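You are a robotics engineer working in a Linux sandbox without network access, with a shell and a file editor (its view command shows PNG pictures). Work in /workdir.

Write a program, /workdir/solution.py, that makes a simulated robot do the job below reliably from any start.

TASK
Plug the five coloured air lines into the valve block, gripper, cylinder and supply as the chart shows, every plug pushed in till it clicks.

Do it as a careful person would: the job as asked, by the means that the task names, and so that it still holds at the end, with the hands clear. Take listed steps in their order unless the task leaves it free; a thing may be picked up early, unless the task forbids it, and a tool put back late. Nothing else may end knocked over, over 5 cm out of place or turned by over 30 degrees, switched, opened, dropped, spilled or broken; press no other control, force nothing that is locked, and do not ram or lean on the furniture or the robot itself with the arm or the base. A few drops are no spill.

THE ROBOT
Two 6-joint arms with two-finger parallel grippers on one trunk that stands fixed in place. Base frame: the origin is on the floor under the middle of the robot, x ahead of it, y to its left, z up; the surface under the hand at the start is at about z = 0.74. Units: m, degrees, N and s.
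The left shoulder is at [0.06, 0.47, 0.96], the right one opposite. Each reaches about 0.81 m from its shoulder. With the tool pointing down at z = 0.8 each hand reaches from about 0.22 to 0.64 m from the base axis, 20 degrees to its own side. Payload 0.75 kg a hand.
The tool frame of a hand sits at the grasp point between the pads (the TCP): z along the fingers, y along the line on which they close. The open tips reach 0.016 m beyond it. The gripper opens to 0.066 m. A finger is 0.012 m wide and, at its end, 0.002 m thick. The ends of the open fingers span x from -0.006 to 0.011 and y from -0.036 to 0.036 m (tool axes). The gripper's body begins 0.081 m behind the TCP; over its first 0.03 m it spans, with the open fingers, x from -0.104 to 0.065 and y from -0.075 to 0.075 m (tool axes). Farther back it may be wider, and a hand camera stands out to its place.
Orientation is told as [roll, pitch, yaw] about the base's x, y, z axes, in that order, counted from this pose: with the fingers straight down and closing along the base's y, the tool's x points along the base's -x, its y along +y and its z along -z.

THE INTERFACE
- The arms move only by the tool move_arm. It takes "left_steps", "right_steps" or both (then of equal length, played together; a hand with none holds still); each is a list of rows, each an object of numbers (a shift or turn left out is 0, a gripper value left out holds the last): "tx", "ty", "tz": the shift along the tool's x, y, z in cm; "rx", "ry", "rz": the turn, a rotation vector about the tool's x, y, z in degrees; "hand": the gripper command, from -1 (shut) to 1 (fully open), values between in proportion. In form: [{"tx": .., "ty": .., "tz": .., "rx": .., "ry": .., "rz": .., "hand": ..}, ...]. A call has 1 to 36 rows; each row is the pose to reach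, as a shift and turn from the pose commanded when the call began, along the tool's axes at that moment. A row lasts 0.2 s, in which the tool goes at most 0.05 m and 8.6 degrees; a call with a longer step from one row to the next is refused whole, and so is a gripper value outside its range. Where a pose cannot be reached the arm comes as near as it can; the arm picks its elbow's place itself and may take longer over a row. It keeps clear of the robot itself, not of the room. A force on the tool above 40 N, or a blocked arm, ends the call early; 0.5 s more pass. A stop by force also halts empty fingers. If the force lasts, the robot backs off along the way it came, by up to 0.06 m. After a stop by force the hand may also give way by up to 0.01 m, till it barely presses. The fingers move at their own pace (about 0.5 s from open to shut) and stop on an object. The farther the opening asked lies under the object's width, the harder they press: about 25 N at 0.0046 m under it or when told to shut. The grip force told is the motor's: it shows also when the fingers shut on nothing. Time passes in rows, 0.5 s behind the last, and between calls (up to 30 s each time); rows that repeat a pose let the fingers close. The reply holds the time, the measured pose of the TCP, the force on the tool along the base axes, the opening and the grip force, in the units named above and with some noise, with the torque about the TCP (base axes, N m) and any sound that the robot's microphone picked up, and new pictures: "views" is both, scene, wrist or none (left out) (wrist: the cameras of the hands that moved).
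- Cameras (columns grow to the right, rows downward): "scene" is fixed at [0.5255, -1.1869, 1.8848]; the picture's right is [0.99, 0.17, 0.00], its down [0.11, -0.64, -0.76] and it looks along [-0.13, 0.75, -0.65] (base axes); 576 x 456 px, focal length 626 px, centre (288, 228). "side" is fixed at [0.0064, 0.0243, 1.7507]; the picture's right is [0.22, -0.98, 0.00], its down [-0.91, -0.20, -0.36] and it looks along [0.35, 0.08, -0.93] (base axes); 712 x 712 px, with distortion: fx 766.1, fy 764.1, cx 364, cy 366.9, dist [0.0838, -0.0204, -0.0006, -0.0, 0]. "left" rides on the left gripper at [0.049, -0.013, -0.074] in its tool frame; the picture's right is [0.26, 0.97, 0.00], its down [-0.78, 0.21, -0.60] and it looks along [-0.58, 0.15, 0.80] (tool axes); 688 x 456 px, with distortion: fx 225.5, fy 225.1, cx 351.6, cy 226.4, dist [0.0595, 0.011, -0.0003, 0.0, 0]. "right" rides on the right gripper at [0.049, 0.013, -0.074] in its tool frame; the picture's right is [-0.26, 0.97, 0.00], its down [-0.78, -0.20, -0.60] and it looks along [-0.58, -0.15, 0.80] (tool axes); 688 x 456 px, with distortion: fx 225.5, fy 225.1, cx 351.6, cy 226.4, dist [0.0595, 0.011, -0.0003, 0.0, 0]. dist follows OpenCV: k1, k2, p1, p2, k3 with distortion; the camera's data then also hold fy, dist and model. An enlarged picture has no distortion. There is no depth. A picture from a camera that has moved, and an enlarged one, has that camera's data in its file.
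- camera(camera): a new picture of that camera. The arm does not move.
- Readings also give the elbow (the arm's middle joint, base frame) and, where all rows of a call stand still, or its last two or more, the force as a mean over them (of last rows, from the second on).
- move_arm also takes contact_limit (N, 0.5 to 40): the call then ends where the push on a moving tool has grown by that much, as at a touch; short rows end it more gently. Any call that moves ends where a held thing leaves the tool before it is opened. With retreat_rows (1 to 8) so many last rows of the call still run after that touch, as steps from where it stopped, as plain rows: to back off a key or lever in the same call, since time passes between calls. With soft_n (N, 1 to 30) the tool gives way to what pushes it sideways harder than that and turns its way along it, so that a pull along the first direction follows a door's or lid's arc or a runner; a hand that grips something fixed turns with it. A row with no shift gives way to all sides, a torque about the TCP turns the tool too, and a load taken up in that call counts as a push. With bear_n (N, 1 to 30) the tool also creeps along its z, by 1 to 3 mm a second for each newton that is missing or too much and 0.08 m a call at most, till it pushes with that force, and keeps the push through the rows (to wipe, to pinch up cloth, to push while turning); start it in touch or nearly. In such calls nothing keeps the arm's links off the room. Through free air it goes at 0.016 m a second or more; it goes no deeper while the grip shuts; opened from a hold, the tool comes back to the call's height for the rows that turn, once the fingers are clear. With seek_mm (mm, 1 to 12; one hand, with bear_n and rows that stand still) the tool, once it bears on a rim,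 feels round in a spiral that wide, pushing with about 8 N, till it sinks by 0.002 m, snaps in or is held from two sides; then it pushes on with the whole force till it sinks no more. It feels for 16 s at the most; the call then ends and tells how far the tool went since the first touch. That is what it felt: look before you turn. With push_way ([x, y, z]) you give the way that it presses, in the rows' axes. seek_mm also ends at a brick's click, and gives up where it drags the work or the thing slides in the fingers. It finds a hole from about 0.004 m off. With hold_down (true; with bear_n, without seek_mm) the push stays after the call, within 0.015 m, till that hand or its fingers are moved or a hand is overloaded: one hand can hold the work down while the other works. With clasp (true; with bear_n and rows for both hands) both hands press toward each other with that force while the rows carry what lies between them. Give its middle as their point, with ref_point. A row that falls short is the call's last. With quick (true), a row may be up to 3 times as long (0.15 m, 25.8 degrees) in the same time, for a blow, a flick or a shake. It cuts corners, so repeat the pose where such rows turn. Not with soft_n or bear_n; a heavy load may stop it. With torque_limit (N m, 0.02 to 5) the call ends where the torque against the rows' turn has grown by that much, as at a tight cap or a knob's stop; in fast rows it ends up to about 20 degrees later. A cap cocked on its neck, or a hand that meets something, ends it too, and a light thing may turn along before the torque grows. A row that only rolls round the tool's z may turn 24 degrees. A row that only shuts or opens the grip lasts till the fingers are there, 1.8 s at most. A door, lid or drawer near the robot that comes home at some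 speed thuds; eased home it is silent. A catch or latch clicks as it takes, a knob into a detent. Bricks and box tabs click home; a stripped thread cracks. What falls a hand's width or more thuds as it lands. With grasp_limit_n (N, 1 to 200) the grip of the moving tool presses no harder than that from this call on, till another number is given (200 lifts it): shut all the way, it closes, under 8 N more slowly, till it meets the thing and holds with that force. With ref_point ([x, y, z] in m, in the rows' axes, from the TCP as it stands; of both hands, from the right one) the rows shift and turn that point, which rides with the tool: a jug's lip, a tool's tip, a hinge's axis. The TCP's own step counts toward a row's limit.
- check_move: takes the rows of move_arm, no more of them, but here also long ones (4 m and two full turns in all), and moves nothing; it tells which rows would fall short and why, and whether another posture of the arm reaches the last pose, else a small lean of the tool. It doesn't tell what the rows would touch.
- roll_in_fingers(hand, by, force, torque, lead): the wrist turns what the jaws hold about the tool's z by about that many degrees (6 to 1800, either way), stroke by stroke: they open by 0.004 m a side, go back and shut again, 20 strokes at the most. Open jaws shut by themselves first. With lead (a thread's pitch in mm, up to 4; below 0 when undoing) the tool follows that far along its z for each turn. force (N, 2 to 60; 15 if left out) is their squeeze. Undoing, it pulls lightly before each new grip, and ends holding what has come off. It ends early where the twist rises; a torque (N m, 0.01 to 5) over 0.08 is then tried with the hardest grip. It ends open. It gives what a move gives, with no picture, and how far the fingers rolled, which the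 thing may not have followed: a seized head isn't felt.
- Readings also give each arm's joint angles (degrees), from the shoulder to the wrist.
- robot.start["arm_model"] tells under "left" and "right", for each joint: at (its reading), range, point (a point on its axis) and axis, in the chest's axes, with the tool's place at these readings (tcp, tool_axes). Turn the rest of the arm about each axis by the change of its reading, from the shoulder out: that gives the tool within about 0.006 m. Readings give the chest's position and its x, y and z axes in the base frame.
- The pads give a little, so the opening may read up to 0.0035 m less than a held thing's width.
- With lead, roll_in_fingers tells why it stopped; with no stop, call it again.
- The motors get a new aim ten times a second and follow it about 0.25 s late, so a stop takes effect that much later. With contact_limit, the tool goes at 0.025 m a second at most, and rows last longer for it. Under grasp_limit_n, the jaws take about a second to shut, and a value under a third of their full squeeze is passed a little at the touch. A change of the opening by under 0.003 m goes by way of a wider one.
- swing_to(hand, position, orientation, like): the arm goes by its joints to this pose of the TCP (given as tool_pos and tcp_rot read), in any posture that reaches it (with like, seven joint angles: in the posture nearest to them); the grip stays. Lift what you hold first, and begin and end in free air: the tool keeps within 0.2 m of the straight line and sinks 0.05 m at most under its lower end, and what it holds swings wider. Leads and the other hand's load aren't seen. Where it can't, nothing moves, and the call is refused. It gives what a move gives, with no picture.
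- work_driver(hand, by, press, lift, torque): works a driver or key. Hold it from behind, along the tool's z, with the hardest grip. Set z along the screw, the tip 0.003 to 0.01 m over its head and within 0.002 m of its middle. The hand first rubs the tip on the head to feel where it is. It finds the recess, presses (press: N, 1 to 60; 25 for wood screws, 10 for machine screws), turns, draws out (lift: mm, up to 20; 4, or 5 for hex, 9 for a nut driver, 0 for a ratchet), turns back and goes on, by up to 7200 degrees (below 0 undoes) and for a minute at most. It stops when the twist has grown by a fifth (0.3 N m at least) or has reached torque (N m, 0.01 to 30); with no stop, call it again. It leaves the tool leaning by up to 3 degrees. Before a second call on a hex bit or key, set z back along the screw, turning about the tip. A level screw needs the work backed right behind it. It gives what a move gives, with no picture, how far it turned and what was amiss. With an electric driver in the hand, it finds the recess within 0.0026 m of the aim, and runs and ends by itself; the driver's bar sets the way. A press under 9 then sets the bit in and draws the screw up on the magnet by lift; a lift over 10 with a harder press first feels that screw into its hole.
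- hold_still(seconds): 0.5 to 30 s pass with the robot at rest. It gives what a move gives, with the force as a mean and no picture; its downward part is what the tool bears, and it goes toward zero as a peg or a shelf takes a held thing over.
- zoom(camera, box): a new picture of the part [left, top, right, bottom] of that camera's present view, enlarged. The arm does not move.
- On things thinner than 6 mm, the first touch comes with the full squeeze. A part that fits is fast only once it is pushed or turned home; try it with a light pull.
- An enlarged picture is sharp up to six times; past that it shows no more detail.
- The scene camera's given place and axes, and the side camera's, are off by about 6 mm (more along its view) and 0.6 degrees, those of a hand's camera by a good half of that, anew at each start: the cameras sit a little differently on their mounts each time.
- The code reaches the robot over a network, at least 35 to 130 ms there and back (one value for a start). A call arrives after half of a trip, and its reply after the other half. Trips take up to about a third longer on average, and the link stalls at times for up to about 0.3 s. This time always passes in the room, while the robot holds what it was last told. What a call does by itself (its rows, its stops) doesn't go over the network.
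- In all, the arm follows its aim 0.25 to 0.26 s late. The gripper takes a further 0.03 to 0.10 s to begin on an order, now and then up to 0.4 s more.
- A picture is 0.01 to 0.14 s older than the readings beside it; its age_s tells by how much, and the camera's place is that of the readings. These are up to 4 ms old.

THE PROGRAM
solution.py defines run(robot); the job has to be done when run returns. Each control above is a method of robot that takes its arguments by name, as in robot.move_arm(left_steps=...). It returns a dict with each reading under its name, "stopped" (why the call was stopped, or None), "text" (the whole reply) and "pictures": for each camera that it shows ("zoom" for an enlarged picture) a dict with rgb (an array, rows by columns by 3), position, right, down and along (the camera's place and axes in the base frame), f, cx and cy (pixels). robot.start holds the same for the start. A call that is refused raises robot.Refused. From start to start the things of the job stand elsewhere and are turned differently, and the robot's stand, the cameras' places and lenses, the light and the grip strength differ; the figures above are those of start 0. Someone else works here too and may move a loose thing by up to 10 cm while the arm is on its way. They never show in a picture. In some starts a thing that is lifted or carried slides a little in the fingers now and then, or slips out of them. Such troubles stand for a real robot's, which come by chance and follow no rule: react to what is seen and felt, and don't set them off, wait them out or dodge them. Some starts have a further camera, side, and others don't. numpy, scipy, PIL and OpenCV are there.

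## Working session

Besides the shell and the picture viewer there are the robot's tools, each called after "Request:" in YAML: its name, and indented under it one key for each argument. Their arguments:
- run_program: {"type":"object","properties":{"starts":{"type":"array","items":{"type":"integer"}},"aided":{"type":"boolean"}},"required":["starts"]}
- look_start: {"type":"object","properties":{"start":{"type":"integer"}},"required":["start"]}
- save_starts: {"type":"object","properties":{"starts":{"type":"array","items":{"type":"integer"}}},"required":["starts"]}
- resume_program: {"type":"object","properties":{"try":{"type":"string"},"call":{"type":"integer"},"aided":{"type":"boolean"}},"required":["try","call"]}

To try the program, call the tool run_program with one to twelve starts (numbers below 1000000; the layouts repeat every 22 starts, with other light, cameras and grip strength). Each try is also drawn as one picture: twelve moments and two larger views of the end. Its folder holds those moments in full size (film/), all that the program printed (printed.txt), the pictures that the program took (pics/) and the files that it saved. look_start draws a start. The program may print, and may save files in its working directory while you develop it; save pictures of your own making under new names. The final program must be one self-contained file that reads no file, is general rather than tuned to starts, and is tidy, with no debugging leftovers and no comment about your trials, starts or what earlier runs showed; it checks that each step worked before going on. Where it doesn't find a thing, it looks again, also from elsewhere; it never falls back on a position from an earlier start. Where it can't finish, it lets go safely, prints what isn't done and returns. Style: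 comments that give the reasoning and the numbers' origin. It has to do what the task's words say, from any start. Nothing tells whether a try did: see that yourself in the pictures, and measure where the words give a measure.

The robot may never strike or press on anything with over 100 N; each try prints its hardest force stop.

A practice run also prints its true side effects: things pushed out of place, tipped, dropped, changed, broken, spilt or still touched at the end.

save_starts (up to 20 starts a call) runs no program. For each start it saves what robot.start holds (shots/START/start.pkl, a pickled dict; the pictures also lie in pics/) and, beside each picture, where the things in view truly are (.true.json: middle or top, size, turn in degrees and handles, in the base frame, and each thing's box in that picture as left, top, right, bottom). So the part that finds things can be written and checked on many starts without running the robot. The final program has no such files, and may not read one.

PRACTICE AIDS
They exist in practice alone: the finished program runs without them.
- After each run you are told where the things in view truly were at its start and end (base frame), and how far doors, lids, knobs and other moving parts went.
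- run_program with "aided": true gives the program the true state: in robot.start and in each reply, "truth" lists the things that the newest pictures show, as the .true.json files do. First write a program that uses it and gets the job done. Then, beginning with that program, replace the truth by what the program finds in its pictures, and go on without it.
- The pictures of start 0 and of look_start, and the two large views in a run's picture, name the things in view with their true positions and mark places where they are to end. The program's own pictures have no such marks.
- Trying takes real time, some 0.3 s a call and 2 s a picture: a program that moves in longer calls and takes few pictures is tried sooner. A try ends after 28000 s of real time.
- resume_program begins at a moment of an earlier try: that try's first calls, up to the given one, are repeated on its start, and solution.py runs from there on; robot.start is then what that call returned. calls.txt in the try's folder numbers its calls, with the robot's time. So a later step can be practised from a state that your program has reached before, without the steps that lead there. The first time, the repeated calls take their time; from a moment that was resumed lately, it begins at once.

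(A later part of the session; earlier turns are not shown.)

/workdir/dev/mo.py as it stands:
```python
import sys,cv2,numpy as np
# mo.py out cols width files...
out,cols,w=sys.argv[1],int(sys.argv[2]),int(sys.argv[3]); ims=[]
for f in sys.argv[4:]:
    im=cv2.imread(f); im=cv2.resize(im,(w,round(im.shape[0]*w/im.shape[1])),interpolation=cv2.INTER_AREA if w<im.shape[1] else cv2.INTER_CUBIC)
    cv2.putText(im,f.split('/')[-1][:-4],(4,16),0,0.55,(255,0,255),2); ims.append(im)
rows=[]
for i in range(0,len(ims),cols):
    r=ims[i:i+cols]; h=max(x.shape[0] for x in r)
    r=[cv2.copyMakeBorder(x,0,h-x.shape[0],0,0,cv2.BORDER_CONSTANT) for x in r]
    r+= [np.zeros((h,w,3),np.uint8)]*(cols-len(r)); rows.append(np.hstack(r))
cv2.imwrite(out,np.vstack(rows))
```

```bash
cd /workdir; cat src/25_hand.py src/30_ports.py
```

```text
OPEN = 0.066
STIFFNESS = np.array([120, 600, 560, 50, 120, 25])    # N m per radian: the motors' torque over their lag
TIP = np.array([0.004, 0.0, 0.0148])    # the middle of the fingers' ends, in the tool frame
PLATFORM = np.array([0.163, 0.82])      # x and z of the edge of the robot's own platform


def finger(width, side):
    """Corners of one finger's last 55 mm in the tool frame, as fitted to its outline."""
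    corners = np.array([[9.0, -0.3, 14.8], [-0.9, -0.3, 14.8], [9.0, 1.2, 14.8], [-0.9, 1.2, 14.8],
                        [17.0, 5.5, -40.2], [-21.4, 5.5, -40.2], [18.7, 29.0, -40.2], [-21.4, 29.0, -40.2]]) / 1000
    return (corners + [0, width / 2, 0]) * [1, side, 1]


def lattice(x, y, z, gap=0.013):
    """Points on the faces of a box, given in mm."""
    axes = [np.linspace(a / 1000, b / 1000, 2 + int((b - a) / 1000 / gap)) for a, b in (x, y, z)]
    points = np.stack(np.meshgrid(*axes), -1).reshape(-1, 3)
    return points[((points == points.min(0)) | (points == points.max(0))).any(1)]


@functools.lru_cache(None)
def hand_points(width, own):
    """Points on the fingers and on the rest of the gripper, in the tool frame."""
    fingers = []
    for side in (1, -1):
        corners = finger(width, side)
        for share in np.linspace(0, 1, 9):
            level = (1 - share) * corners[:4] + share * corners[4:]
            fingers += [level, (level[::2] + level[1::2]) / 2]
    half = 500 * width
    rest = [lattice((-28, 28), (half + 8, half + 29), (-74, -48)),      # knuckles
            lattice((-28, 28), (-half - 29, -half - 8), (-74, -48)),
            lattice((-19, 19), (-75, 75), (-95, -74)),                  # rail
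            lattice((-42, 25), (-30, 30), (-110, -85), 0.02),           # motor
            lattice((-118, -62), (-25, 25), (-112, -88), 0.02),         # housing in front
            lattice((38, 64), (-13 * own - 12, -13 * own + 12), (-85, -73), 0.02)]    # camera
    return np.vstack(fingers), np.vstack(rest)


def uncovered(view, solids, margin=0.0008):
    """An image that is 0 where these convex solids, or the margin round them, hide the scene."""
    mask = np.ones(view.rgb.shape[:2], np.float32)
    for corners in solids:
        hull = cv2.convexHull(np.round(view.project(corners)).astype(np.int32))
        cv2.fillConvexPoly(mask, hull, 0)
        cv2.polylines(mask, [hull], True, 0, 1 + int(2 * margin * view.f / 0.09))    # 0.09 m from the lens
    return mask


class Failed(Exception):
    """A step did not work; the text says how that showed."""


class Arm:
    """One arm with its camera. Poses are true ones: the readings' errors are taken out."""

    def __init__(self, robot, side):
        self.robot, self.side = robot, side
        self.own = 1 if side == "left" else -1      # toward its own side of the table, along y
        self.chain = Chain(robot.start["arm_model"][side], np.array(robot.start["chest position"]))
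        self.rest = np.array([0.25, 0.45 * self.own, 1.05]), attitude(0)    # out of the other's way and sight
        p, R = self.read(robot.start)
        place, axes = camera_pose(robot.start["pictures"][side])
        self.mount = R.T @ (place - p), R.T @ axes  # the camera in the tool frame, as told
        self.true_mount = self.mount                # and as the fingers show it
        self.errors = np.zeros(len(ERROR_SIZES))
        self.aim = self.joints.copy()               # the joints of the commanded pose
        self.clicked = False                        # whether a latch was heard since this was reset

    def read(self, reply):
        p = np.array(reply[self.side + "_tool_pos"])
        R = Rotation.from_euler("xyz", reply[self.side + "_tcp_rot"], degrees=True).as_matrix() @ DOWN
        self.joints = self.chain.inverse(p, R)      # finer than the joint angles told
        self.width = reply[self.side + "_width"]
        self.force = np.array(reply[self.side + "_ft_force"])
        return p, R

    def bent(self, joints, errors):
        """How far the links truly are from these joint readings: an offset, and sag under gravity."""
        a = joints * self.chain.sign
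        fore = self.chain.fore * math.sin(a[1] + a[2])
        upper = self.chain.upper * math.sin(a[1] + self.chain.bend)
        down = -(ry(a[1] + a[2]) @ rz(a[3]))[2]
        hand = np.cross(ry(a[4])[:, 2], down)
        load = np.array([0, upper + fore, fore, hand[2], hand[1], 0])
        return (errors[:6] + errors[6:12] * load) * self.chain.sign

    def pose(self, joints=None, errors=None):
        joints = self.joints if joints is None else joints
        errors = self.errors if errors is None else errors
        p, R = self.chain.forward(joints + self.bent(joints, errors))
        return p + R @ errors[15:], R

    def joints_for(self, p, R):
        joints = self.chain.inverse(p - R @ self.errors[15:], R)
        return joints - self.bent(joints, self.errors)

    def reaches(self, p, R):
        """With a margin to the joints' ends, and to a straight arm or wrist, where they race.
        The robot also keeps the hand, as it reads it, 20 mm from its platform."""
        joints, margin = self.joints_for(p, R), math.radians(5)
        if p[0] < 0.33 and p[2] < 0.88:
            read, axes = self.chain.forward(joints)
            points = np.vstack(hand_points(0.026, self.own)) @ axes.T + read
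            if np.linalg.norm(np.maximum(points[:, ::2] - PLATFORM, 0), axis=1).min() < 0.02:
                return False
        return (self.chain.stretch(p, R) < 0.985 and joints[4] > 2 * margin
                and (joints > self.chain.range[:, 0] + margin).all() and (joints < self.chain.range[:, 1] - margin).all())

    def camera(self, joints=None, errors=None):
        errors = self.errors if errors is None else errors
        p, R = self.pose(joints, errors)
        twist = R @ turn(errors[12:15])    # about the fingertips, which stay where they were seen
        return p + R @ TIP + twist @ (self.true_mount[0] - TIP), twist @ self.true_mount[1]

    def look(self, box):
        """An enlarged picture; box is as for the left hand's camera, and mirrored for the right."""
        if self.own < 0:
            middle = self.robot.start["pictures"][self.side]["cx"]
            box = [2 * middle - box[2], box[1], 2 * middle - box[0], box[3]]
        picture = self.robot.zoom(camera=self.side, box=[int(b) for b in box])["pictures"]["zoom"]
        place, axes = camera_pose(picture)
        R = axes @ self.mount[1].T
        self.joints = self.chain.inverse(place - R @ self.mount[0], R)    # the arm creeps a little after a move
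        view = View(picture, *self.camera())
        view.joints, view.tool = self.joints, self.pose()
        p, R = view.tool
        view.seen = uncovered(view, [finger(self.width, side) @ R.T + p for side in (1, -1)])
        return view

    def lag(self, joints):
        """How far the command leads each joint when that turns down and when it turns up.

        Friction holds a joint till its command is this far ahead (degrees, from the readings);
        the shoulder also hangs under its command, the more the farther it reaches."""
        p, R = self.chain.forward(joints)
        reach = np.linalg.norm((p - self.chain.hand * R[:, 2] - self.chain.shoulder)[:2])
        return np.radians([-0.15, -2.4 * reach, -0.5, -0.22, -0.3, -0.17]), np.radians([0.15, 0.45, 0.5, 0.22, 0.3, 0.17])

    def follow(self, path, width=None, may_stop=False):
        """Run through these joint readings, a row each, leading every joint by its friction."""
        path = np.array(path)
        travel = np.abs(np.diff(np.vstack([self.joints, path]), axis=0)).sum(0)
        far = travel > math.radians(1.5)
        lead, last, aims = self.aim - self.joints, self.joints, []
        for joints in path:
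            down, up = self.lag(joints)
            way = np.where(np.abs(joints - last) > math.radians(0.08), np.sign(joints - last), 0)
            # On a short way a joint that has needed more lead than that keeps it.
            lead = np.where(way > 0, np.where(far, up, np.maximum(lead, up)),
                            np.where(way < 0, np.where(far, down, np.minimum(lead, down)), lead))
            last = np.where(way != 0, joints, last)
            aims.append(joints + lead)
        stopped = self.command(aims, width)
        if not stopped:
            # The commanded pose is never told, so long moves pull its estimate toward the known lag.
            self.aim += 0.4 * far * (self.joints + lead - self.aim)
        elif not may_stop:
            raise Failed("the plug slipped out" if "left the tool" in stopped else "the arm was stopped")

    def command(self, aims, width=None, **options):
        """Send the commanded joints as rows, split where a row would be over 50 mm or 8.6 degrees.
        Gives why the arm was stopped, or None."""
        def split(a, b):
            (p0, R0), (p1, R1) = self.chain.forward(a), self.chain.forward(b)
            if np.linalg.norm(p1 - p0) < 0.048 and np.linalg.norm(turn_vector(R0.T @ R1)) < math.radians(8.3):
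                return [b]
            return split(a, (a + b) / 2) + split((a + b) / 2, b)

        poses = [pose for a, b in zip([self.aim, *aims], aims) for pose in split(a, b)]
        for first in range(0, len(poses), 36):
            p0, R0 = self.chain.forward(self.aim)
            batch, rows = poses[first:first + 36], []
            for joints in batch:
                p, R = self.chain.forward(joints)
                step = [*(100 * (p - p0) @ R0), *np.degrees(turn_vector(R0.T @ R))]
                rows.append(dict(zip(("tx", "ty", "tz", "rx", "ry", "rz"), map(float, step))))
                if width is not None:
                    rows[-1]["hand"] = float(np.clip(2 * width / OPEN - 1, -1, 1))
            reply = self.robot.move_arm(**{self.side + "_steps": rows}, **options)
            self.read(reply)
            self.aim = batch[-1].copy()
            self.clicked |= "snap" in reply.get("heard", "")
            if "now the measured one" in reply["text"]:
                self.aim = self.joints.copy()
            elif "out of reach" in reply["text"] and np.abs(self.aim - self.joints).max() > math.radians(1.5):
                self.aim = self.joints + np.mean(self.lag(self.joints), 0)
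            if reply["stopped"]:
                return reply["stopped"]
        return None

    def grip(self, width, force=200):
        return self.command([self.aim], width, grasp_limit_n=force)

    def relax(self):
        """Stay here, and press on nothing."""
        self.command([self.joints + np.mean(self.lag(self.joints), 0)])

    def give(self, joints, force):
        """How far the joints yield when the fingertips push with this force."""
        tip = lambda joints: (lambda p, R: p + R @ TIP)(*self.chain.forward(joints))
        levers = np.array([tip(joints + step) - tip(joints) for step in 1e-4 * np.eye(6)]) / 1e-4
        return levers @ force / STIFFNESS

    def swing(self, p, R, **options):
        """By the joints, which keeps within reach all the way; both ends must be high and clear."""
        goal = self.joints_for(p, R)
        self.follow(self.joints + eased(self.rows_to(p, R, 0.04))[:, None] * (goal - self.joints), **options)

    def rows_to(self, p, R, step):
        p0, R0 = self.pose()
        return int(max(np.linalg.norm(p - p0) / step, np.linalg.norm(turn_vector(R0.T @ R)) / math.radians(7))) + 1

    def slide(self, p, R, step=0.02, **options):
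        """In a straight line."""
        p0, R0 = self.pose()
        twist = turn_vector(R0.T @ R)
        path = [self.joints_for(p0 + t * (p - p0), R0 @ turn(t * twist)) for t in eased(self.rows_to(p, R, step))]
        # A wrist that comes to its stop stays there rather than going round the other way.
        self.follow(np.unwrap([self.joints, *path], axis=0)[1:].clip(*self.chain.range.T), **options)

    def settle(self, p, R, within, **options):
        """Slide to a pose till the arm is within (x, y, z) of it, as each move scatters by 1 mm,
        or till the table bears the fingers: friction alone reads under 8 N upward."""
        for _ in range(4):
            self.slide(p, R, **options)
            if self.force[2] > 9:
                self.relax()
                break
            if (np.abs(self.pose()[0] - p) < within).all():
                break

    def back_off(self, distance, **options):
        """Draw the fingers out the way that they point."""
        p, R = self.pose()
        self.slide(p - distance * R[:, 2], R, step=0.015, **options)


def eased(count):
    """Shares of the way for so many rows, the last split in two so that the arm arrives gently."""
    return np.append(np.arange(1, count), [count - 0.3, count]) / count


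# What the readings may be off by: six joint offsets, six sags per unit of load and the camera's
# three turns on its mount (radians), and the fingers' place on the wrist (m).
ERROR_SIZES = np.append(np.radians([0.6, 0.5, 0.5, 2.5, 2.5, 2.5, 1e-3, 1.2, 1.2, 0.4, 0.4, 1e-3, 0.4, 0.4, 0.1]), [0.001] * 3)

BORE = 0.0038       # radius of the dark middle of a port
# A port's brass from the mouth back, fitted to its outline: radius, corners round it, depth.
PORT_RINGS = (0.0072, 24, 0.0), (0.008, 24, 0.0008), (0.0088, 6, 0.004), (0.0088, 6, 0.0095)


def circle(radius, count):
    angle = 2 * math.pi * np.arange(count) / count
    return radius * np.column_stack([np.sin(angle), np.cos(angle)])


def port_near(view, image, guess, reach, seen=None):
    """The port nearest to a point: the pixel of its bore and how well it fits (0 to 1).

    The picture is laid onto the plane of the mouth and compared with the port's outline from
    that side. Parts that the fingers or the plug hide (seen is 0) don't count."""
    step, size = 0.00025, 84
    ray = guess - view.place
    drift = -ray[1:] / ray[0]    # how a point behind the mouth shifts in the mouth's plane
    corners = np.vstack([circle(r, n) + drift * depth for r, n, depth in PORT_RINGS])
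    middle = np.round((corners.min(0) + corners.max(0)) / 2 / step) * step
    shape = np.zeros((2 * size + 1, 2 * size + 1), np.uint8)
    dots = lambda points: np.round(((points - middle) / step + size) * 16).astype(np.int32)
    cv2.fillConvexPoly(shape, cv2.convexHull(dots(corners)), 255, cv2.LINE_AA, 4)
    cv2.fillConvexPoly(shape, dots(circle(BORE, 24)), 0, cv2.LINE_AA, 4)
    blur = 0.9 * np.linalg.norm(ray) / view.f / step
    shape = cv2.GaussianBlur(shape.astype(np.float32) / 255, (0, 0), blur, sigmaY=blur / unit(ray)[0])
    window = cv2.dilate((shape > 0.3).astype(np.uint8), np.ones((5, 5)), iterations=7).astype(np.float32)

    half = size + int(reach / step)
    dy, dz = np.meshgrid(*[np.arange(-half, half + 1) * step] * 2)
    pixels = view.project(guess + np.stack([0 * dy, dy + middle[0], dz + middle[1]], -1))
    weight = view.holds(pixels).astype(np.float32) * (1 if seen is None else sample(seen, pixels))
    patch = sample(image, pixels)
    total = lambda a, b: cv2.matchTemplate(a * weight, b * window, cv2.TM_CCORR)
    n = total(1, 1) + 1
    a, b = total(patch, 1) / n, total(1, shape) / n
    spread = (total(patch ** 2, 1) / n - a * a + 0.003) * (total(1, shape ** 2) / n - b * b + 0.003)
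    score = (total(patch, shape) / n - a * b) / np.sqrt(spread)
    score *= ramp(total(1, shape) / shape.sum(), 0.1, 0.4 if seen is not None else 1.0)
    row, column = np.unravel_index(score.argmax(), score.shape)
    shift = (np.array([0, column, row]) - [0, half - size, half - size]) * step
    return view.project(guess + shift), float(score.max())


def find_bores(view):
    """The pixels of the bores of all ports that are in plain view."""
    image = brass(view.rgb)
    count, _, stats, middles = cv2.connectedComponentsWithStats((image > 0.5).astype(np.uint8))
    found = []
    for blob in range(1, count):
        guess = view.on_level(middles[blob], PORT_Z)
        ray = guess - view.place
        slant = (unit(ray) @ view.axes[:, 2]) ** 3
        area = stats[blob, cv2.CC_STAT_AREA] * slant * (np.linalg.norm(ray) / view.f) ** 2
        # A whole port shows some 280 square mm; seen from over 68 degrees off, its bore is lost.
        if 110e-6 < area < 350e-6 and unit(ray)[0] > 0.37:
            pixel, fit = port_near(view, image, guess - [0.005, 0, 0], 0.004)
            if fit > 0.86:
                found.append(pixel)
    return np.array(found).reshape(-1, 2)


def name_bores(points):
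    """Tell the ports apart by their spacing: {index of the port: index of the point}.

    A camera that is tilted 6 degrees from its reading stretches the row by up to 15 % and
    unevenly, so each pair of points is tried as each pair of ports, with several such warps."""
    best, best_score = {}, 0
    order = np.argsort(-points[:, 1])
    for i, j in itertools.combinations(order, 2):
        span = points[j] - points[i]
        length = np.linalg.norm(span)
        if abs(span[0]) > 0.3 * length:
            continue
        for a, b in itertools.combinations(range(len(ALONG)), 2):
            if not 0.85 < length / (ALONG[b] - ALONG[a]) < 1.15:
                continue
            for warp in (-0.3, -0.15, 0, 0.15, 0.3):
                along = (ALONG - ALONG[a]) / (1 + warp * (ALONG - ALONG[a]))
                places = points[i] + np.outer(along / along[b], span)
                apart = np.linalg.norm(places[:, None] - points, axis=2)
                score = ramp(apart.min(1), 0.007, 0.0).sum()
                if score > best_score:
                    best_score = score
                    best = {k: int(apart[k].argmin()) for k in range(len(ALONG)) if apart[k].min() < 0.005}
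    return best
```

```bash
cd /workdir; cat src/35_calibrate.py src/40_plugs.py; ls dev; cat dev/t_first.py dev/lib.py; cat dev/brief.sh dev/sm.sh dev/seg.sh
```

```text
class Row:
    """Where the row of ports stands: its first mouth, and the way (yaw) that plugs go in."""

    def __init__(self, x, y, yaw):
        self.state = np.array([x, y, yaw])
        self.yaw, self.axes = yaw, rz(yaw)
        self.origin = np.array([x, y, TABLE])
        self.mouths = self.world(np.column_stack([0 * ALONG, -ALONG, 0 * ALONG + PORT_Z - TABLE]))

    def world(self, points):
        return self.origin + points @ self.axes.T

    def local(self, points):
        return (points - self.origin) @ self.axes

    def mouth(self, port):
        return self.mouths[list(PORTS).index(port)]

    def seat(self, port):
        """The state of a plug that is home in a port."""
        return np.array([*self.mouth(port) + SEATED * self.axes[:, 0], self.yaw, 0, 0])


def find_fingers(arm, views):
    """Place the camera on the hand by the open fingers: they alone are dark in every picture."""
    light = np.max([v.rgb.max(2) / np.percentile(v.rgb.max(2), 80) for v in views], 0)
    view = copy.copy(views[0])
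    view.place, view.axes = arm.mount
    fingers = lambda x: [(finger(OPEN, side) - TIP - x[:3]) @ turn(x[3:]) + TIP for side in (-arm.own, arm.own)]
    x, share = fit_outline([(view, ramp(light, 0.9, 0.3).astype(np.float32), None)], fingers, np.zeros(6),
                           np.array([0.004] * 3 + [0.01] * 3), (0.012, 0.008, 0.004, 0.002, 0.001, 0.001))
    if share > 0.6:
        arm.true_mount = TIP + x[:3] + turn(x[3:]) @ (arm.mount[0] - TIP), turn(x[3:]) @ arm.mount[1]
    return share


def adjust(row, sightings):
    """The row and the arms' errors that best explain {arm: [(view, ports, pixels), ...]}."""
    arms, size = list(sightings), len(ERROR_SIZES)
    scale = np.concatenate([[1, 1, 0.05]] + [ERROR_SIZES] * len(arms))

    def misses(x):
        mouths, out = Row(*x[:3]).mouths, []
        for arm, errors in zip(arms, x[3:].reshape(-1, size)):
            for view, ports, pixels in sightings[arm]:
                place, axes = arm.camera(view.joints, errors)
                local = (mouths[ports] - place) @ axes
                off = local[:, :2] - local[:, 2:] * (pixels - view.centre) / view.f
                out.append((off * unit(local)[:, 2:]).ravel() / 0.0004)    # a sighting is good to 0.4 mm
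        return np.concatenate(out + [x[2:] / scale[2:]])

    start = np.concatenate([row.state] + [arm.errors for arm in arms])
    fit = least_squares(misses, start, x_scale=scale, loss="soft_l1", f_scale=2.0)
    for arm, errors in zip(arms, fit.x[3:].reshape(-1, size)):
        arm.errors = errors
    return Row(*fit.x[:3]), 0.0004 * np.sqrt(np.mean(fit.fun[:2 - len(start)] ** 2))

HUES = {"red": (0, 10), "yellow": (52, 6), "green": (130, 25), "blue": (215, 15)}    # middle, half width
NOSE = 0.0225       # from a plug's middle to the end of its nipple


def coloured(view, colour):
    """An image that is 1 where the picture has this line's colour."""
    if colour == "black":
        light = view.rgb.max(2) / np.percentile(view.rgb.max(2), 90)
        return (ramp(light, 0.62, 0.3) * ramp(saturation(view.rgb), 0.3, 0.15)).astype(np.float32)
    return (hue_near(view.rgb, *HUES[colour]) * ramp(saturation(view.rgb), 0.1, 0.45 if colour == "green" else 0.6)).astype(np.float32)


def sight_of(view, colour):
    """A view as fit_outline takes it: the fingers and hoses of other colours may hide the plug."""
    others = np.max([coloured(view, other) for other in HUES if other != colour], 0) > 0.4
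    return view, coloured(view, colour), view.seen * ~ndimage.maximum_filter(others, 7)


def turned(profile, sides):
    """Corners of a solid round the x axis, from (x, distance of its flats from the axis) pairs."""
    angle = 2 * math.pi * (np.arange(sides) + 0.5) / sides
    ring = np.column_stack([0 * angle, np.sin(angle), np.cos(angle)]) / math.cos(math.pi / sides)
    return np.vstack([ring * radius + [x, 0, 0] for x, radius in profile])


def plug_axes(state):
    """A plug's state is its middle, then yaw, pitch (nose down) and roll."""
    return rz(state[3]) @ ry(state[4]) @ rx(state[5])


# The coloured parts of a plug, about its middle: the eight-sided body and the sleeve of the hose.
BODY = turned([(-0.0139, 0.0062), (-0.0132, 0.0069), (0.0078, 0.0069), (0.0085, 0.0062)], 8)
SLEEVE = turned([(-0.0225, 0.0025), (-0.0139, 0.0038)], 12)
STEEL = turned([(0.0085, 0.0055), (0.0135, 0.0055)], 12), turned([(0.0135, 0.0028), (0.021, 0.0026), (NOSE, 0.001)], 12)


def plug_parts(state, parts=(BODY, SLEEVE)):
    return [state[:3] + part @ plug_axes(state).T for part in parts]


def plug_likeness(view, image, states):
    """How much the picture looks like a lying plug at each (x, y, yaw): about 1 for a plain one.

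    Its body and sleeve must have the colour, some curve behind them too, and what is beside and
    before the body must not. Hidden spots tell nothing either way."""
    def spots(points):
        points = np.array(points, float) / 1000
        flat = (points[..., 0] + 1j * points[..., 1]).ravel() * np.exp(1j * states[:, 2:]) + states[:, :1] + 1j * states[:, 1:2]
        pixels = view.project(np.stack([flat.real, flat.imag, 0 * flat.real + LYING_Z + points[..., 2].ravel()], -1))
        seen = sample(view.seen, pixels)
        return (sample(image, pixels) * seen + 0.35 * (1 - seen)).reshape(len(states), *points.shape[:-1])

    body = spots([(x, y, 0) for x in (-12, -7, -2, 2, 6) for y in (-5, 0, 5)]).mean(1)
    sleeve = spots([(x, 0, 0) for x in (-18, -21, -24)]).mean(1)
    hose = spots([[(-24 - d, bend * d * d, -0.12 * d) for d in range(4, 37, 4)]
                  for bend in np.linspace(-0.02, 0.02, 15)]).mean(2).max(1)
    beside = spots([(x, y, 0) for x in (-22, -12, -3, 6) for y in (-10.5, 10.5)]).mean(1)
    before = spots([(x, y, 0) for x in (15, 19) for y in (-3, 0, 3)]).mean(1)
    return (body + 0.3 * sleeve + 0.3 * hose - 0.7 * beside - 0.5 * before) / 1.6


def plug_near(view, image, middle, reach, yaws):
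    """The lying plug that is most plainly within reach of a point: its state and likeness."""
    shifts = np.linspace(-reach, reach, 1 + 2 * round(reach / 0.002))
    states = np.array(list(itertools.product(middle[0] + shifts, middle[1] + shifts, yaws)))
    likeness = plug_likeness(view, image, states)
    x, y, yaw = states[likeness.argmax()]
    states = np.array(list(itertools.product(x + np.linspace(-0.002, 0.002, 5), y + np.linspace(-0.002, 0.002, 5),
                                             yaw + np.radians([-10, -5, 0, 5, 10]))))
    likeness = plug_likeness(view, image, states)
    x, y, yaw = states[likeness > likeness.max() - 0.015].mean(0)
    return np.array([x, y, LYING_Z, yaw, 0, 0]), likeness.max()
__pycache__
ba0.py
ba1.py
base.py
brief.sh
build.py
c1.py
c2.py
ed.py
edge.py
fr.py
fr2.py
h1.py
h2.py
hooks.py
k1.py
kin.py
lay2.py
layouts.py
lib.py
lk.py
lk2.py
logger.py
m2.py
m3.py
mk_ports.py
mo.py
mont.py
p1.py
p2.py
p3.py
p4.py
p5.py
pl.py
pushes.py
pushes2.py
s1.py
s2.py
s3.py
seg.sh
sm.sh
st.py
t1.py
t2.py
t3.py
t4.py
t5.py
t6.py
t7.py
t_click.py
t_cmd.py
t_first.py
t_hg.py
t_hold.py
t_hooks.py
t_hover.py
t_j.py
t_pics.py
t_range.py
t_scene.py
t_shove.py
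t_unj.py
t_wind.py
u1.py
viz.py
x_cal.py
x_hang.py
x_p.py
x_pull.py
x_res.py
x_seat.py
x_settle.py
from lib import *
import time
def show(pl,m):
    if not m: return 'NO MOVE'
    e,g,goal=m; row=pl.room.row
    return f"{e.colour} end{np.round(row.local(np.array([*e.place,0]))[:2]*1e3)} {'hose' if g.hose else 'plug'} {g.arm.side} {np.round(row.local(g.state[:3])[:2]*1e3)} t/l {np.round(np.degrees([g.tilt,g.lean]))} -> {goal if isinstance(goal,str) else np.round(row.local(goal[:3])[:2]*1e3)}"
for run in sys.argv[1:]:
    run,_,sel=run.partition(':')
    ns=[int(l[1:].split()[0]) for l in open(f'/workdir/runs/{run}/log.txt') if ' scene ' in l]
    for n in map(int,sel.split(',')) if sel else ns[:1]:
        arms,room,views=state_of(run,n); sc=Scene(views,room); t=time.time(); pl=Planner(sc,arms,[],collections.Counter(),float(os.environ.get("NUDGE",0))); m=pl.choose()
        cr=[e.colour[:3]+str(round(1e3*pl.back(e.place))) for E in sc.ends.values() for e in E if not e.port and pl.back(e.place)<0.075 and np.abs(room.row.mouths[:,1]-e.place[1]).min()<0.055]
        cr+=[e.colour[:3]+'@'+str(round(1e3*pl.pinned(e,LINES))) for e in pl.loose if pl.pinned(e,LINES)]
        print(run,n,cr,show(pl,m),f'{time.time()-t:.0f}s',flush=True); save(f's{run[4:]}_{n}',scene_pic(sc,2,m))
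"""exec all src parts into this namespace"""
import glob,sys
sys.path.insert(0,'/workdir/dev')
for _f in sorted(glob.glob('/workdir/src/*.py')): exec(compile(open(_f).read(),_f,'exec'))
from logger import read
def save(name,im):
    cv2.imwrite('/workdir/v/'+name+'.png',np.clip(im,0,255).astype(np.uint8)[...,::-1] if im.ndim==3 else np.clip(im,0,255).astype(np.uint8))
def tile(ims,cols,w=None):
    ims=[np.clip(i,0,255).astype(np.uint8) for i in ims]; ims=[np.dstack([i]*3) if i.ndim==2 else i for i in ims]
    if w: ims=[cv2.resize(i,(w,round(i.shape[0]*w/i.shape[1])),interpolation=cv2.INTER_AREA if w<i.shape[1] else cv2.INTER_CUBIC) for i in ims]
    H=max(i.shape[0] for i in ims);W=max(i.shape[1] for i in ims)
    ims=[cv2.copyMakeBorder(i,0,H-i.shape[0],0,W-i.shape[1],cv2.BORDER_CONSTANT) for i in ims]
    ims+=[np.zeros((H,W,3),np.uint8)]*(-len(ims)%cols)
    return np.vstack([np.hstack(ims[i:i+cols]) for i in range(0,len(ims),cols)])
np.set_printoptions(precision=2,suppress=True,linewidth=170)
class Fake:
    def __init__(s,start): s.start=start; s.pic=None
    def zoom(s,**kw): return {'pictures':{'zoom':s.pic}}
def replay(run):
    """arms and the list of (arm, view, note) of a logged run"""
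    L=read('/workdir/runs/'+run); fk=Fake(L[0][2]); A={h:Arm(fk,h) for h in('left','right')}; out=[]
    for n,kw,r in L:
        if n=='zoom': fk.pic=r['pictures']['zoom']; tr=r.get('truth')
        if n=='note:look':
            a=A[kw['h']]; a.width=kw['width']; v=a.look([0,0,1,1]); v.what=kw['what']; v.arm=a; v.truth=tr; v.width=kw['width']; out.append(v)
    return A,out,L
def repose(v):
    a=v.arm; v.place,v.axes=a.camera(v.joints); v.tool=p,R=a.pose(v.joints); v.seen=uncovered(v,[finger(v.width,s)@R.T+p for s in(1,-1)])
exec(open('/workdir/dev/viz.py').read())
import pickle,os,json
def looks(run):
    """Views of a hooked run, by my call number"""
    d='/workdir/runs/'+run; out={}; files=sorted(glob.glob(d+'/pics/*_zoom.png'),key=lambda f:int(os.path.basename(f).split('_')[0]))
    with open(d+'/looks.pkl','rb') as f:
        for png in files:
            try: l=pickle.load(f)
            except EOFError: break
            l['png']=png; out[l['n']]=l
    return out
def view_of(l):
    v=View(dict(rgb=cv2.imread(l['png'])[...,::-1],f=l['f'],cx=l['centre'][0],cy=l['centre'][1]),l['place'],l['axes'])
    v.joints,v.tool,v.n,v.truth=l['joints'],l['tool'],l['n'],l['truth']; p,R=v.tool
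    v.seen=uncovered(v,[finger(l['width'],s)@R.T+p for s in(1,-1)]); return v
def state_of(run,n):
    """arms, room and survey views at the scene made at call n"""
    d='/workdir/runs/'+run; S=pickle.load(open(f'{d}/dbg/{n:03d}_state.pkl','rb'))
    fk=Fake(pickle.load(open('/workdir/shots/0/start.pkl','rb'))); arms=[]
    for dd in S['arms']:
        a=Arm(fk,dd['side']); a.__dict__.update(dd); arms.append(a)
    room=Room(); room.row=Row(*S['row']); room.seated=S['seated']
    line=[l for l in open(d+'/log.txt') if ' scene ' in l and int(l[1:].split()[0])==n][0]
    LK=looks(run); ns=eval(line[line.index('scene [')+6:line.index(']',line.index('scene ['))+1])
    return arms,room,[view_of(LK[k]) for k in ns]
#!/bin/bash
# brief.sh NNN : one line a try
for d in /workdir/runs/$1_start*; do python3 - $d <<'P'
import sys,re
L=open(sys.argv[1]+'/log.txt').read().splitlines(); o=[]
for l in L:
    n=l[1:].split()[0] if l.startswith('[') else ''
    m=re.search(r'MOVE (\w+) (\w+) .*-> (\S+)',l)
    if m: o.append(m[3] if m[3][0]!='[' else f"{n}:{m[1][:3]}{'H' if m[2]=='hose' else 'P'}")
    elif 'NO MOVE' in l: o.append(n+':NOMOVE')
    elif 'heard' in l and 'snap' not in l: o.append(f"<{n} {l.split('heard ')[1]}>")
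    elif 'pushed False' in l: o.append('miss')
    elif 'STOP' in l: o.append(f"<{n} {'slip' if 'left the' in l else 'block' if 'blocked' in l else 'force'}>")
    elif 'SAY' in l and 'All ten' not in l and 'slipped' not in l and 'was stopped' not in l: o.append(f"<{n} {re.sub('Trying again, as the |the |plug ','',l.split('SAY ')[1])[:28]}>")
    elif 'CRASH' in l: o.append('CRASH')
print(sys.argv[1].split('start')[1],' '.join(o))
P
done
#!/bin/bash
# sm.sh run : moves and what was said
grep -E "MOVE|SAY|STOP|CRASH|calibrated|hook error" /workdir/runs/$1/log.txt | sed -E 's/stopped in row/row/; s/\(the readings.*//; s/Trying again, as //; s/ cpu.*//; s/the force on the tool passed its limit at//; s/ +/ /g' | grep -v "SAY the arm was" | cut -c1-130 | head -${2:-1000}
#!/bin/bash
# seg.sh run from to : log lines between my call numbers, compact
awk -v a=$2 -v b=$3 '{n=$0; sub(/^\[ */,"",n); n+=0; if(n>=a&&n<=b) print}' /workdir/runs/$1/log.txt | sed -E 's/^\[ *([0-9]+) +[0-9]+\]/\1/; s/\(the readings.*//; s/ +/ /g; s/\[ /[/g; s/ \]/]/g; s/ cpu.*//; s/ w [0-9.]+$//' | cut -c1-130
```

```bash
cd /workdir; dev/brief.sh 032; ls runs/032_start118/dbg | grep scene | head -30 | tr '\n' ' '; cat dev/viz.py | head -60
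```

```text
110 44:greP OPEN B 129:yelP AIR P 211:blaH CLOSE A PUSH 329:blaH D C PULL
112 AIR P B OPEN CLOSE A PUSH 266:blaH D PULL C
114 44:blaP OPEN B CLOSE 159:bluP A AIR P PUSH 299:blaH D PULL C
115 44:yelP AIR P OPEN B CLOSE A PULL C 315:blaH PUSH 372:blaH D
116 P AIR 112:greP OPEN B <181 green sits in fingers so tha> B <206 green sits in fingers so tha> B CLOSE 285:bluP A PUSH 372:blaH <383 pop> 397:greH OPEN D PULL C <575 force>
117 52:blaP B OPEN AIR P CLOSE A PUSH 292:blaH D PULL 380:redH <388 force> <389 fingers did not close on red> 401:redH C
118 44:blaP <52 fingers did not close on bla> 62:blaP B OPEN CLOSE A 212:blaH <228 thud, thud> AIR P PULL C 364:blaH <374 force> <375 fingers did not close on bla> 387:NOMOVE 396:blaH <405 fingers did not close on bla> 417:NOMOVE 426:blaH <435 fingers did not close on bla> 447:blaH <457 fingers did not close on bla> 469:NOMOVE 478:blaH <486 fingers did not close on bla> 498:NOMOVE 507:blaH <516 fingers did not close on bla> <519 force> <520 force> 530:blaH <539 fingers did not close on bla> 551:blaH <556 force> 568:NOMOVE 577:blaH <587 fingers did not close on bla> 599:NOMOVE 608:blaH <617 fingers did not close on bla> 629:NOMOVE 638:blaH <647 fingers did not close on bla> 659:blaH <668 fingers did not close on bla> 680:NOMOVE 689:blaH <699 fingers did not close on bla> 711:NOMOVE 720:blaH <730 fingers did not close on bla> 742:blaH <746 black hose is not where it w> 756:blaH <761 force> 771:NOMOVE 780:blaH <790 fingers did not close on bla> 802:NOMOVE 811:blaH <821 fingers did not close on bla> 833:blaH <836 black hose is not where it w> 846:NOMOVE 855:blaH <865 fingers did not close on bla> 877:blaH <901 thud, thud, thud> 905:NOMOVE 914:blaH <926 fingers did not close on bla> 938:NOMOVE 947:blaH <957 fingers did not close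 on bla> 969:NOMOVE <970 Not done: black in D, black >
119 44:yelP AIR P 131:blaH 157:blaH CLOSE A 247:greH OPEN B PUSH 363:blaH D PULL C
120 P AIR 104:blaP OPEN B CLOSE A PUSH 285:blaH D PULL 375:redH C
121 OPEN B <101 block> CLOSE A P 206:yelH AIR miss PUSH 300:blaH D PULL C
122 44:greH 69:greP AIR P OPEN B CLOSE A PUSH 311:blaH D PULL C
126 44:bluH 68:blaH 92:blaH <104 fingers did not close on bla> 116:blaH <126 fingers did not close on bla> 138:blaH <147 fingers did not close on bla> 159:blaH <168 fingers did not close on bla> 180:blaH <189 fingers did not close on bla> A CLOSE 262:yelH B OPEN AIR P PULL C 484:blaH PUSH 545:blaH <554 fingers did not close on bla> D <579 force> <579 pop> P 623:blaH D <726 force>
044_scene.jpg 062_scene.jpg 086_scene.jpg 118_scene.jpg 148_scene.jpg 179_scene.jpg 212_scene.jpg 236_scene.jpg 265_scene.jpg 297_scene.jpg 331_scene.jpg 364_scene.jpg 387_scene.jpg 396_scene.jpg 417_scene.jpg 426_scene.jpg 447_scene.jpg 469_scene.jpg 478_scene.jpg 498_scene.jpg 507_scene.jpg 530_scene.jpg 551_scene.jpg 568_scene.jpg 577_scene.jpg 599_scene.jpg 608_scene.jpg 629_scene.jpg 638_scene.jpg 659_scene.jpg def draw(v,solids,im=None,col=(255,0,255)):
    im=np.ascontiguousarray(v.rgb.copy() if im is None else im)
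    for c in solids:
        uv=v.project(c); cv2.polylines(im,[cv2.convexHull(np.round(uv*16).astype(np.int32))],True,col,1,8,4)
    return im
def crop(im,c,w,h=None):
    h=h or w; return cv2.getRectSubPix(np.clip(im,0,255).astype(np.uint8),(w,h),(float(c[0]),float(c[1])))
COL={'red':(255,0,0),'yellow':(200,160,0),'green':(0,170,0),'blue':(0,80,255),'black':(0,0,0)}
def scene_pic(sc,k=2,move=None):
    G=cv2.resize(sc.surface([]),None,fx=k,fy=k); src=cv2.resize(sc.source.astype(np.float32),None,fx=k,fy=k,interpolation=0)
    im=sum(sample(v.rgb,v.project(G))*(src==i)[...,None] for i,v in enumerate(sc.views))
    im=np.ascontiguousarray(im); px=lambda p:np.round((((np.asarray(p)[...,:2]-sc.corner)/CELL+0.5)*k-0.5)[...,::-1]*16).astype(np.int32)
    for c,E in sc.ends.items():
        if E:
            for p in E[0].hose[::2]: cv2.circle(im,tuple(px(p)),20,(255,0,255) if c!='red' else (0,255,255),-1,16,4)
        for e in E:
            if e.state is not None:
                cv2.circle(im,tuple(px(e.state)),16*8*k,COL[c],1,16,4); cv2.line(im,tuple(px(e.state)),tuple(px(e.state[:3]+0.03*plug_axes(e.state)[:,0])),(255,0,255),1,16,4)
            elif e.port is None: cv2.circle(im,tuple(px(e.tail)),16*4*k,(255,128,0),2,16,4)
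            else: cv2.circle(im,tuple(px(sc.room.row.mouth(e.port))),16*4*k,COL[c],-1,16,4)
    if move:
        e,g,goal=move; to=sc.room.row.mouth(goal) if isinstance(goal,str) else goal
        cv2.arrowedLine(im,tuple(px(g.state)//16),tuple(px(to)//16),(255,255,255),1,16,0,0.05)
        for st in [g.state]+([] if isinstance(goal,str) else [goal]):
            p,R=g.pose(st)
            for s in(1,-1): cv2.polylines(im,[px((finger(g.width,s)@R.T+p)[:2])],False,(255,120,0),2,16,4)
    return im[::-1,::-1][:400]
```

```bash
cd /workdir; cat dev/hooks.py
```

```text
# ---------------------------------------------------------------- dev hooks
import os,sys,pickle,time,traceback
exec(open('/workdir/dev/viz.py').read())
class D: n=0; t=0; truth={}; log=None; last=None; looks=[]; fits=[]; k=0; arms=[]; room=None
def L(*a):
    D.log.write(f'[{D.n:3d} {D.t:5.0f}] '+' '.join(np.array2string(np.asarray(x),precision=1,suppress_small=True,max_line_width=200) if isinstance(x,np.ndarray) else f'{x:.2f}' if isinstance(x,float) else str(x) for x in a)+'\n'); D.log.flush()
def J(name,im):
    D.k+=1; cv2.imwrite(f'dbg/{D.n:03d}_{name}.jpg',np.clip(im,0,255).astype(np.uint8)[...,::-1],[cv2.IMWRITE_JPEG_QUALITY,88])
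class Proxy:
    def __init__(s,r): s._r=r; s.Refused=r.Refused; s.start=r.start
    def __getattr__(s,name):
        fn=getattr(s._r,name)
        def call(**kw):
            r=fn(**kw); D.n+=1; D.t=r.get('time_s',D.t); D.last=r
            if 'truth' in r: D.truth=r['truth']
            if r.get('stopped'): L('STOP',r['stopped'])
            if r.get('heard'): L('heard',r['heard'])
            return r
        return call
def hook(owner,name,after=None,before=None):
    fn=owner[name] if isinstance(owner,dict) else getattr(owner,name)
    def w(*a,**k):
        if before: before(*a,**k)
        r=fn(*a,**k)
        if after:
            try: after(r,*a,**k)
            except Exception: L('hook error',traceback.format_exc())
        return r
    if isinstance(owner,dict): owner[name]=w
    else: setattr(owner,name,w)
GL=globals()
def near_truth(colour,p):
    c=[np.array(t['centre']) for t in D.truth if t['name']==colour+' hose plug']
    return min(c,key=lambda c:np.linalg.norm(c-p)) if c else p*np.nan
def _look(v,arm,box):
    v.n=D.n; D.view=v
    with open('looks.pkl','ab') as f: pickle.dump(dict(n=D.n,side=arm.side,joints=v.joints,width=arm.width,place=v.place,axes=v.axes,tool=v.tool,f=v.f,centre=v.centre,box=box,truth=[t for t in D.truth if 'plug' in t['name']]),f)
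hook(Arm,'look',_look)
def _fit(r,*a): D.fit=r; D.fits=D.fits[-20:]+[r]
hook(GL,'fit_outline',_fit)
def _pn(r,*a): D.pn=r
hook(GL,'port_near',_pn)
def _pl(r,*a): D.pl=r
hook(GL,'plug_near',_pl)
def _adj(r,row,S): D.adj=r[1],[len(s) for s in S.values()]
hook(GL,'adjust',_adj)
def dump(name='state'):
    pickle.dump(dict(row=D.room.row.state,seated=set(D.room.seated),arms=[{k:v for k,v in a.__dict__.items() if k not in('robot','chain')} for a in D.arms]),open(f'dbg/{D.n:03d}_{name}.pkl','wb'))
def _cal(r,arms,room):
    D.arms=arms; D.room=room; L('calibrated',room.row.state*1e3,'rms',D.adj[0]*1e3,D.adj[1])
hook(GL,'calibrate',_cal)
def _scene(r,sc,views,room):
    D.scene=sc; dump()
    L('scene',[v.n for v in views],' '.join(f"{c[:3]}:{''.join(('S' if sc.shows_in(c,e.port) else 's') if e.port else 'L' if e.state is not None else 'H' if e.overhangs else '?' for e in E)}{len(E[0].hose)*5 if E else 0}" for c,E in sc.ends.items()))
    J('scene',scene_pic(sc)); D.t0=time.process_time()
hook(Scene,'__init__',_scene)
def _choose(m,pl):
    if not m: L('NO MOVE'); return
    end,g,goal=m; J('scene',scene_pic(pl.scene,2,m))
    L('MOVE',end.colour,'hose' if g.hose else 'plug',g.arm.side,D.room.row.local(g.state[:3])[:2]*1e3,round(math.degrees(wrap(g.state[3]))),'t/l',np.degrees([g.tilt,g.lean]),'w/a',np.array([g.width,g.along])*1e3,'->',goal if isinstance(goal,str) else D.room.row.local(goal[:3])[:2]*1e3,'cpu',time.process_time()-D.t0)
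hook(Planner,'choose',_choose)
def _grip(r,arm,w,*a): L('  grip',w*1e3,'->',arm.width*1e3,'tip z',(arm.pose()[0]+arm.pose()[1]@TIP)[2]*1e3-740,'F',arm.force)
hook(Arm,'grip',_grip)
def _hover(x,arm,colour,state):
    L(' hover like',float(D.pl[1]),'share',float(max(f[1] for f in D.fits[-3:])),'moved',(x[:3]-state[:3])*1e3,np.degrees(x[3:]-state[3:]),'vs truth',(x[:3]-near_truth(colour,x[:3]))*1e3)
    J('hover',draw(D.view,plug_parts(x)))
hook(GL,'look_at_plug',_hover)
def _hose(x,arm,colour,state):
    L(' hose moved',(x[:3]-state[:3])*1e3,np.degrees(x[3]-state[3]))
    J('hose',draw(D.view,plug_parts(x,[turned([(-.01,.0025),(.01,.0025)],12)])))
hook(GL,'look_at_hose',_hose)
def _hold(r,hold,colour):
    v=hold.view; c=hold.parts(v.tool,hold.state,(np.zeros((1,3)),))[0][0]
    L(' hold share',float(D.fit[1]),hold.state[:3]*1e3,np.degrees(hold.state[3:]),'vs truth',(c-near_truth(colour,c))*1e3)
    J('hold',draw(v,hold.parts(v.tool,hold.state,(BODY,SLEEVE,*STEEL))))
hook(GL,'look_at_hold',_hold)
def _port(m,room,hold,colour,port):
    v=D.view; L(' port',port,'fit',D.pn[1],None if m is None else (m-room.row.mouth(port))*1e3)
    im=draw(v,hold.parts(v.tool,hold.state,(BODY,SLEEVE,*STEEL)))
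    c=m if m is not None else room.row.mouth(port)
    J('hold',draw(v,[c+np.c_[np.zeros(24),circle(r,24)] for r in(0.0038,0.008)],im,(0,255,255)))
hook(GL,'look_at_port',_port)
def _seat(r,room,arm,colour,port):
    m=room.row.mouth(port); t=near_truth(colour,m)
    L(' seat',port,'share',float(max(f[1] for f in D.fits[-6:])),'port',float(D.pn[1]),None if r is None else (round(r[1]*1e3,1),np.round(np.degrees(r[0][3:])).tolist(),np.round((D.view.on_level(D.pn[0],PORT_Z)-m)*1e3,1).tolist()),'truth x',t[0]*1e3)
    if r is not None:
        c=D.view.on_level(D.pn[0],PORT_Z)
        J('seat',draw(D.view,[c+np.c_[np.zeros(24),circle(0.0072,24)]],draw(D.view,plug_parts(r[0])),(0,255,255)))
hook(GL,'look_at_seat',_seat)
def _push0(arm,p,R,way): D.push=arm,p,R,way; L(' push from',(arm.pose()[0]-p)*1e3,np.degrees(turn_vector(arm.pose()[1]@R.T)))
def _push(ok,arm,p,R,way): D.push=None; L(' pushed',ok)
D.push=None
hook(GL,'push_home',_push,_push0)
def _cmd(r,arm,aims,width=None,**k):
    if D.push: L('   at',(arm.pose()[0]-D.push[1])*1e3,'F',arm.force,'w',arm.width*1e3)
hook(Arm,'command',_cmd)
def _settle(left,arm,p,R,*a,**k): L('  settle',(arm.pose()[0]-p)*1e3,'F',arm.force)
hook(Arm,'settle',_settle)
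_print=print
def print(*a): L('SAY',*a); _print(*a)
_run=run
def run(robot):
    os.makedirs('dbg',exist_ok=True); D.log=open('log.txt','w'); D.n=0; D.t=0; t=time.time()
    try: _run(Proxy(robot))
    except BaseException: L('CRASH',traceback.format_exc()); raise
    finally: L('end; real',time.time()-t,'cpu',time.process_time(),'MB',__import__('resource').getrusage(0).ru_maxrss//1024,'began',time.strftime('%H:%M',time.gmtime(t)))
def _c0(arm,aims,width=None,**k): D.c0=arm.aim.copy(),arm.joints.copy()
def _c1(r,arm,aims,width=None,**k):
    with open('cmds.pkl','ab') as f: pickle.dump(dict(n=D.n,side=arm.side,aim0=D.c0[0],j0=D.c0[1],aims=np.array(aims),aim=arm.aim.copy(),j=arm.joints.copy(),F=arm.force,T=D.last[arm.side+'_ft_torque'],stop=r,push=bool(D.push),width=arm.width),f)
hook(Arm,'command',_c1,_c0)
```

```bash
cd /workdir/dev; python3 mo.py ../v/a.png 2 900 ../runs/032_start118/dbg/{044,212,236,364}_scene.jpg ../runs/032_start126/dbg/{068,092}_scene.jpg
```

```text
(no output)
```

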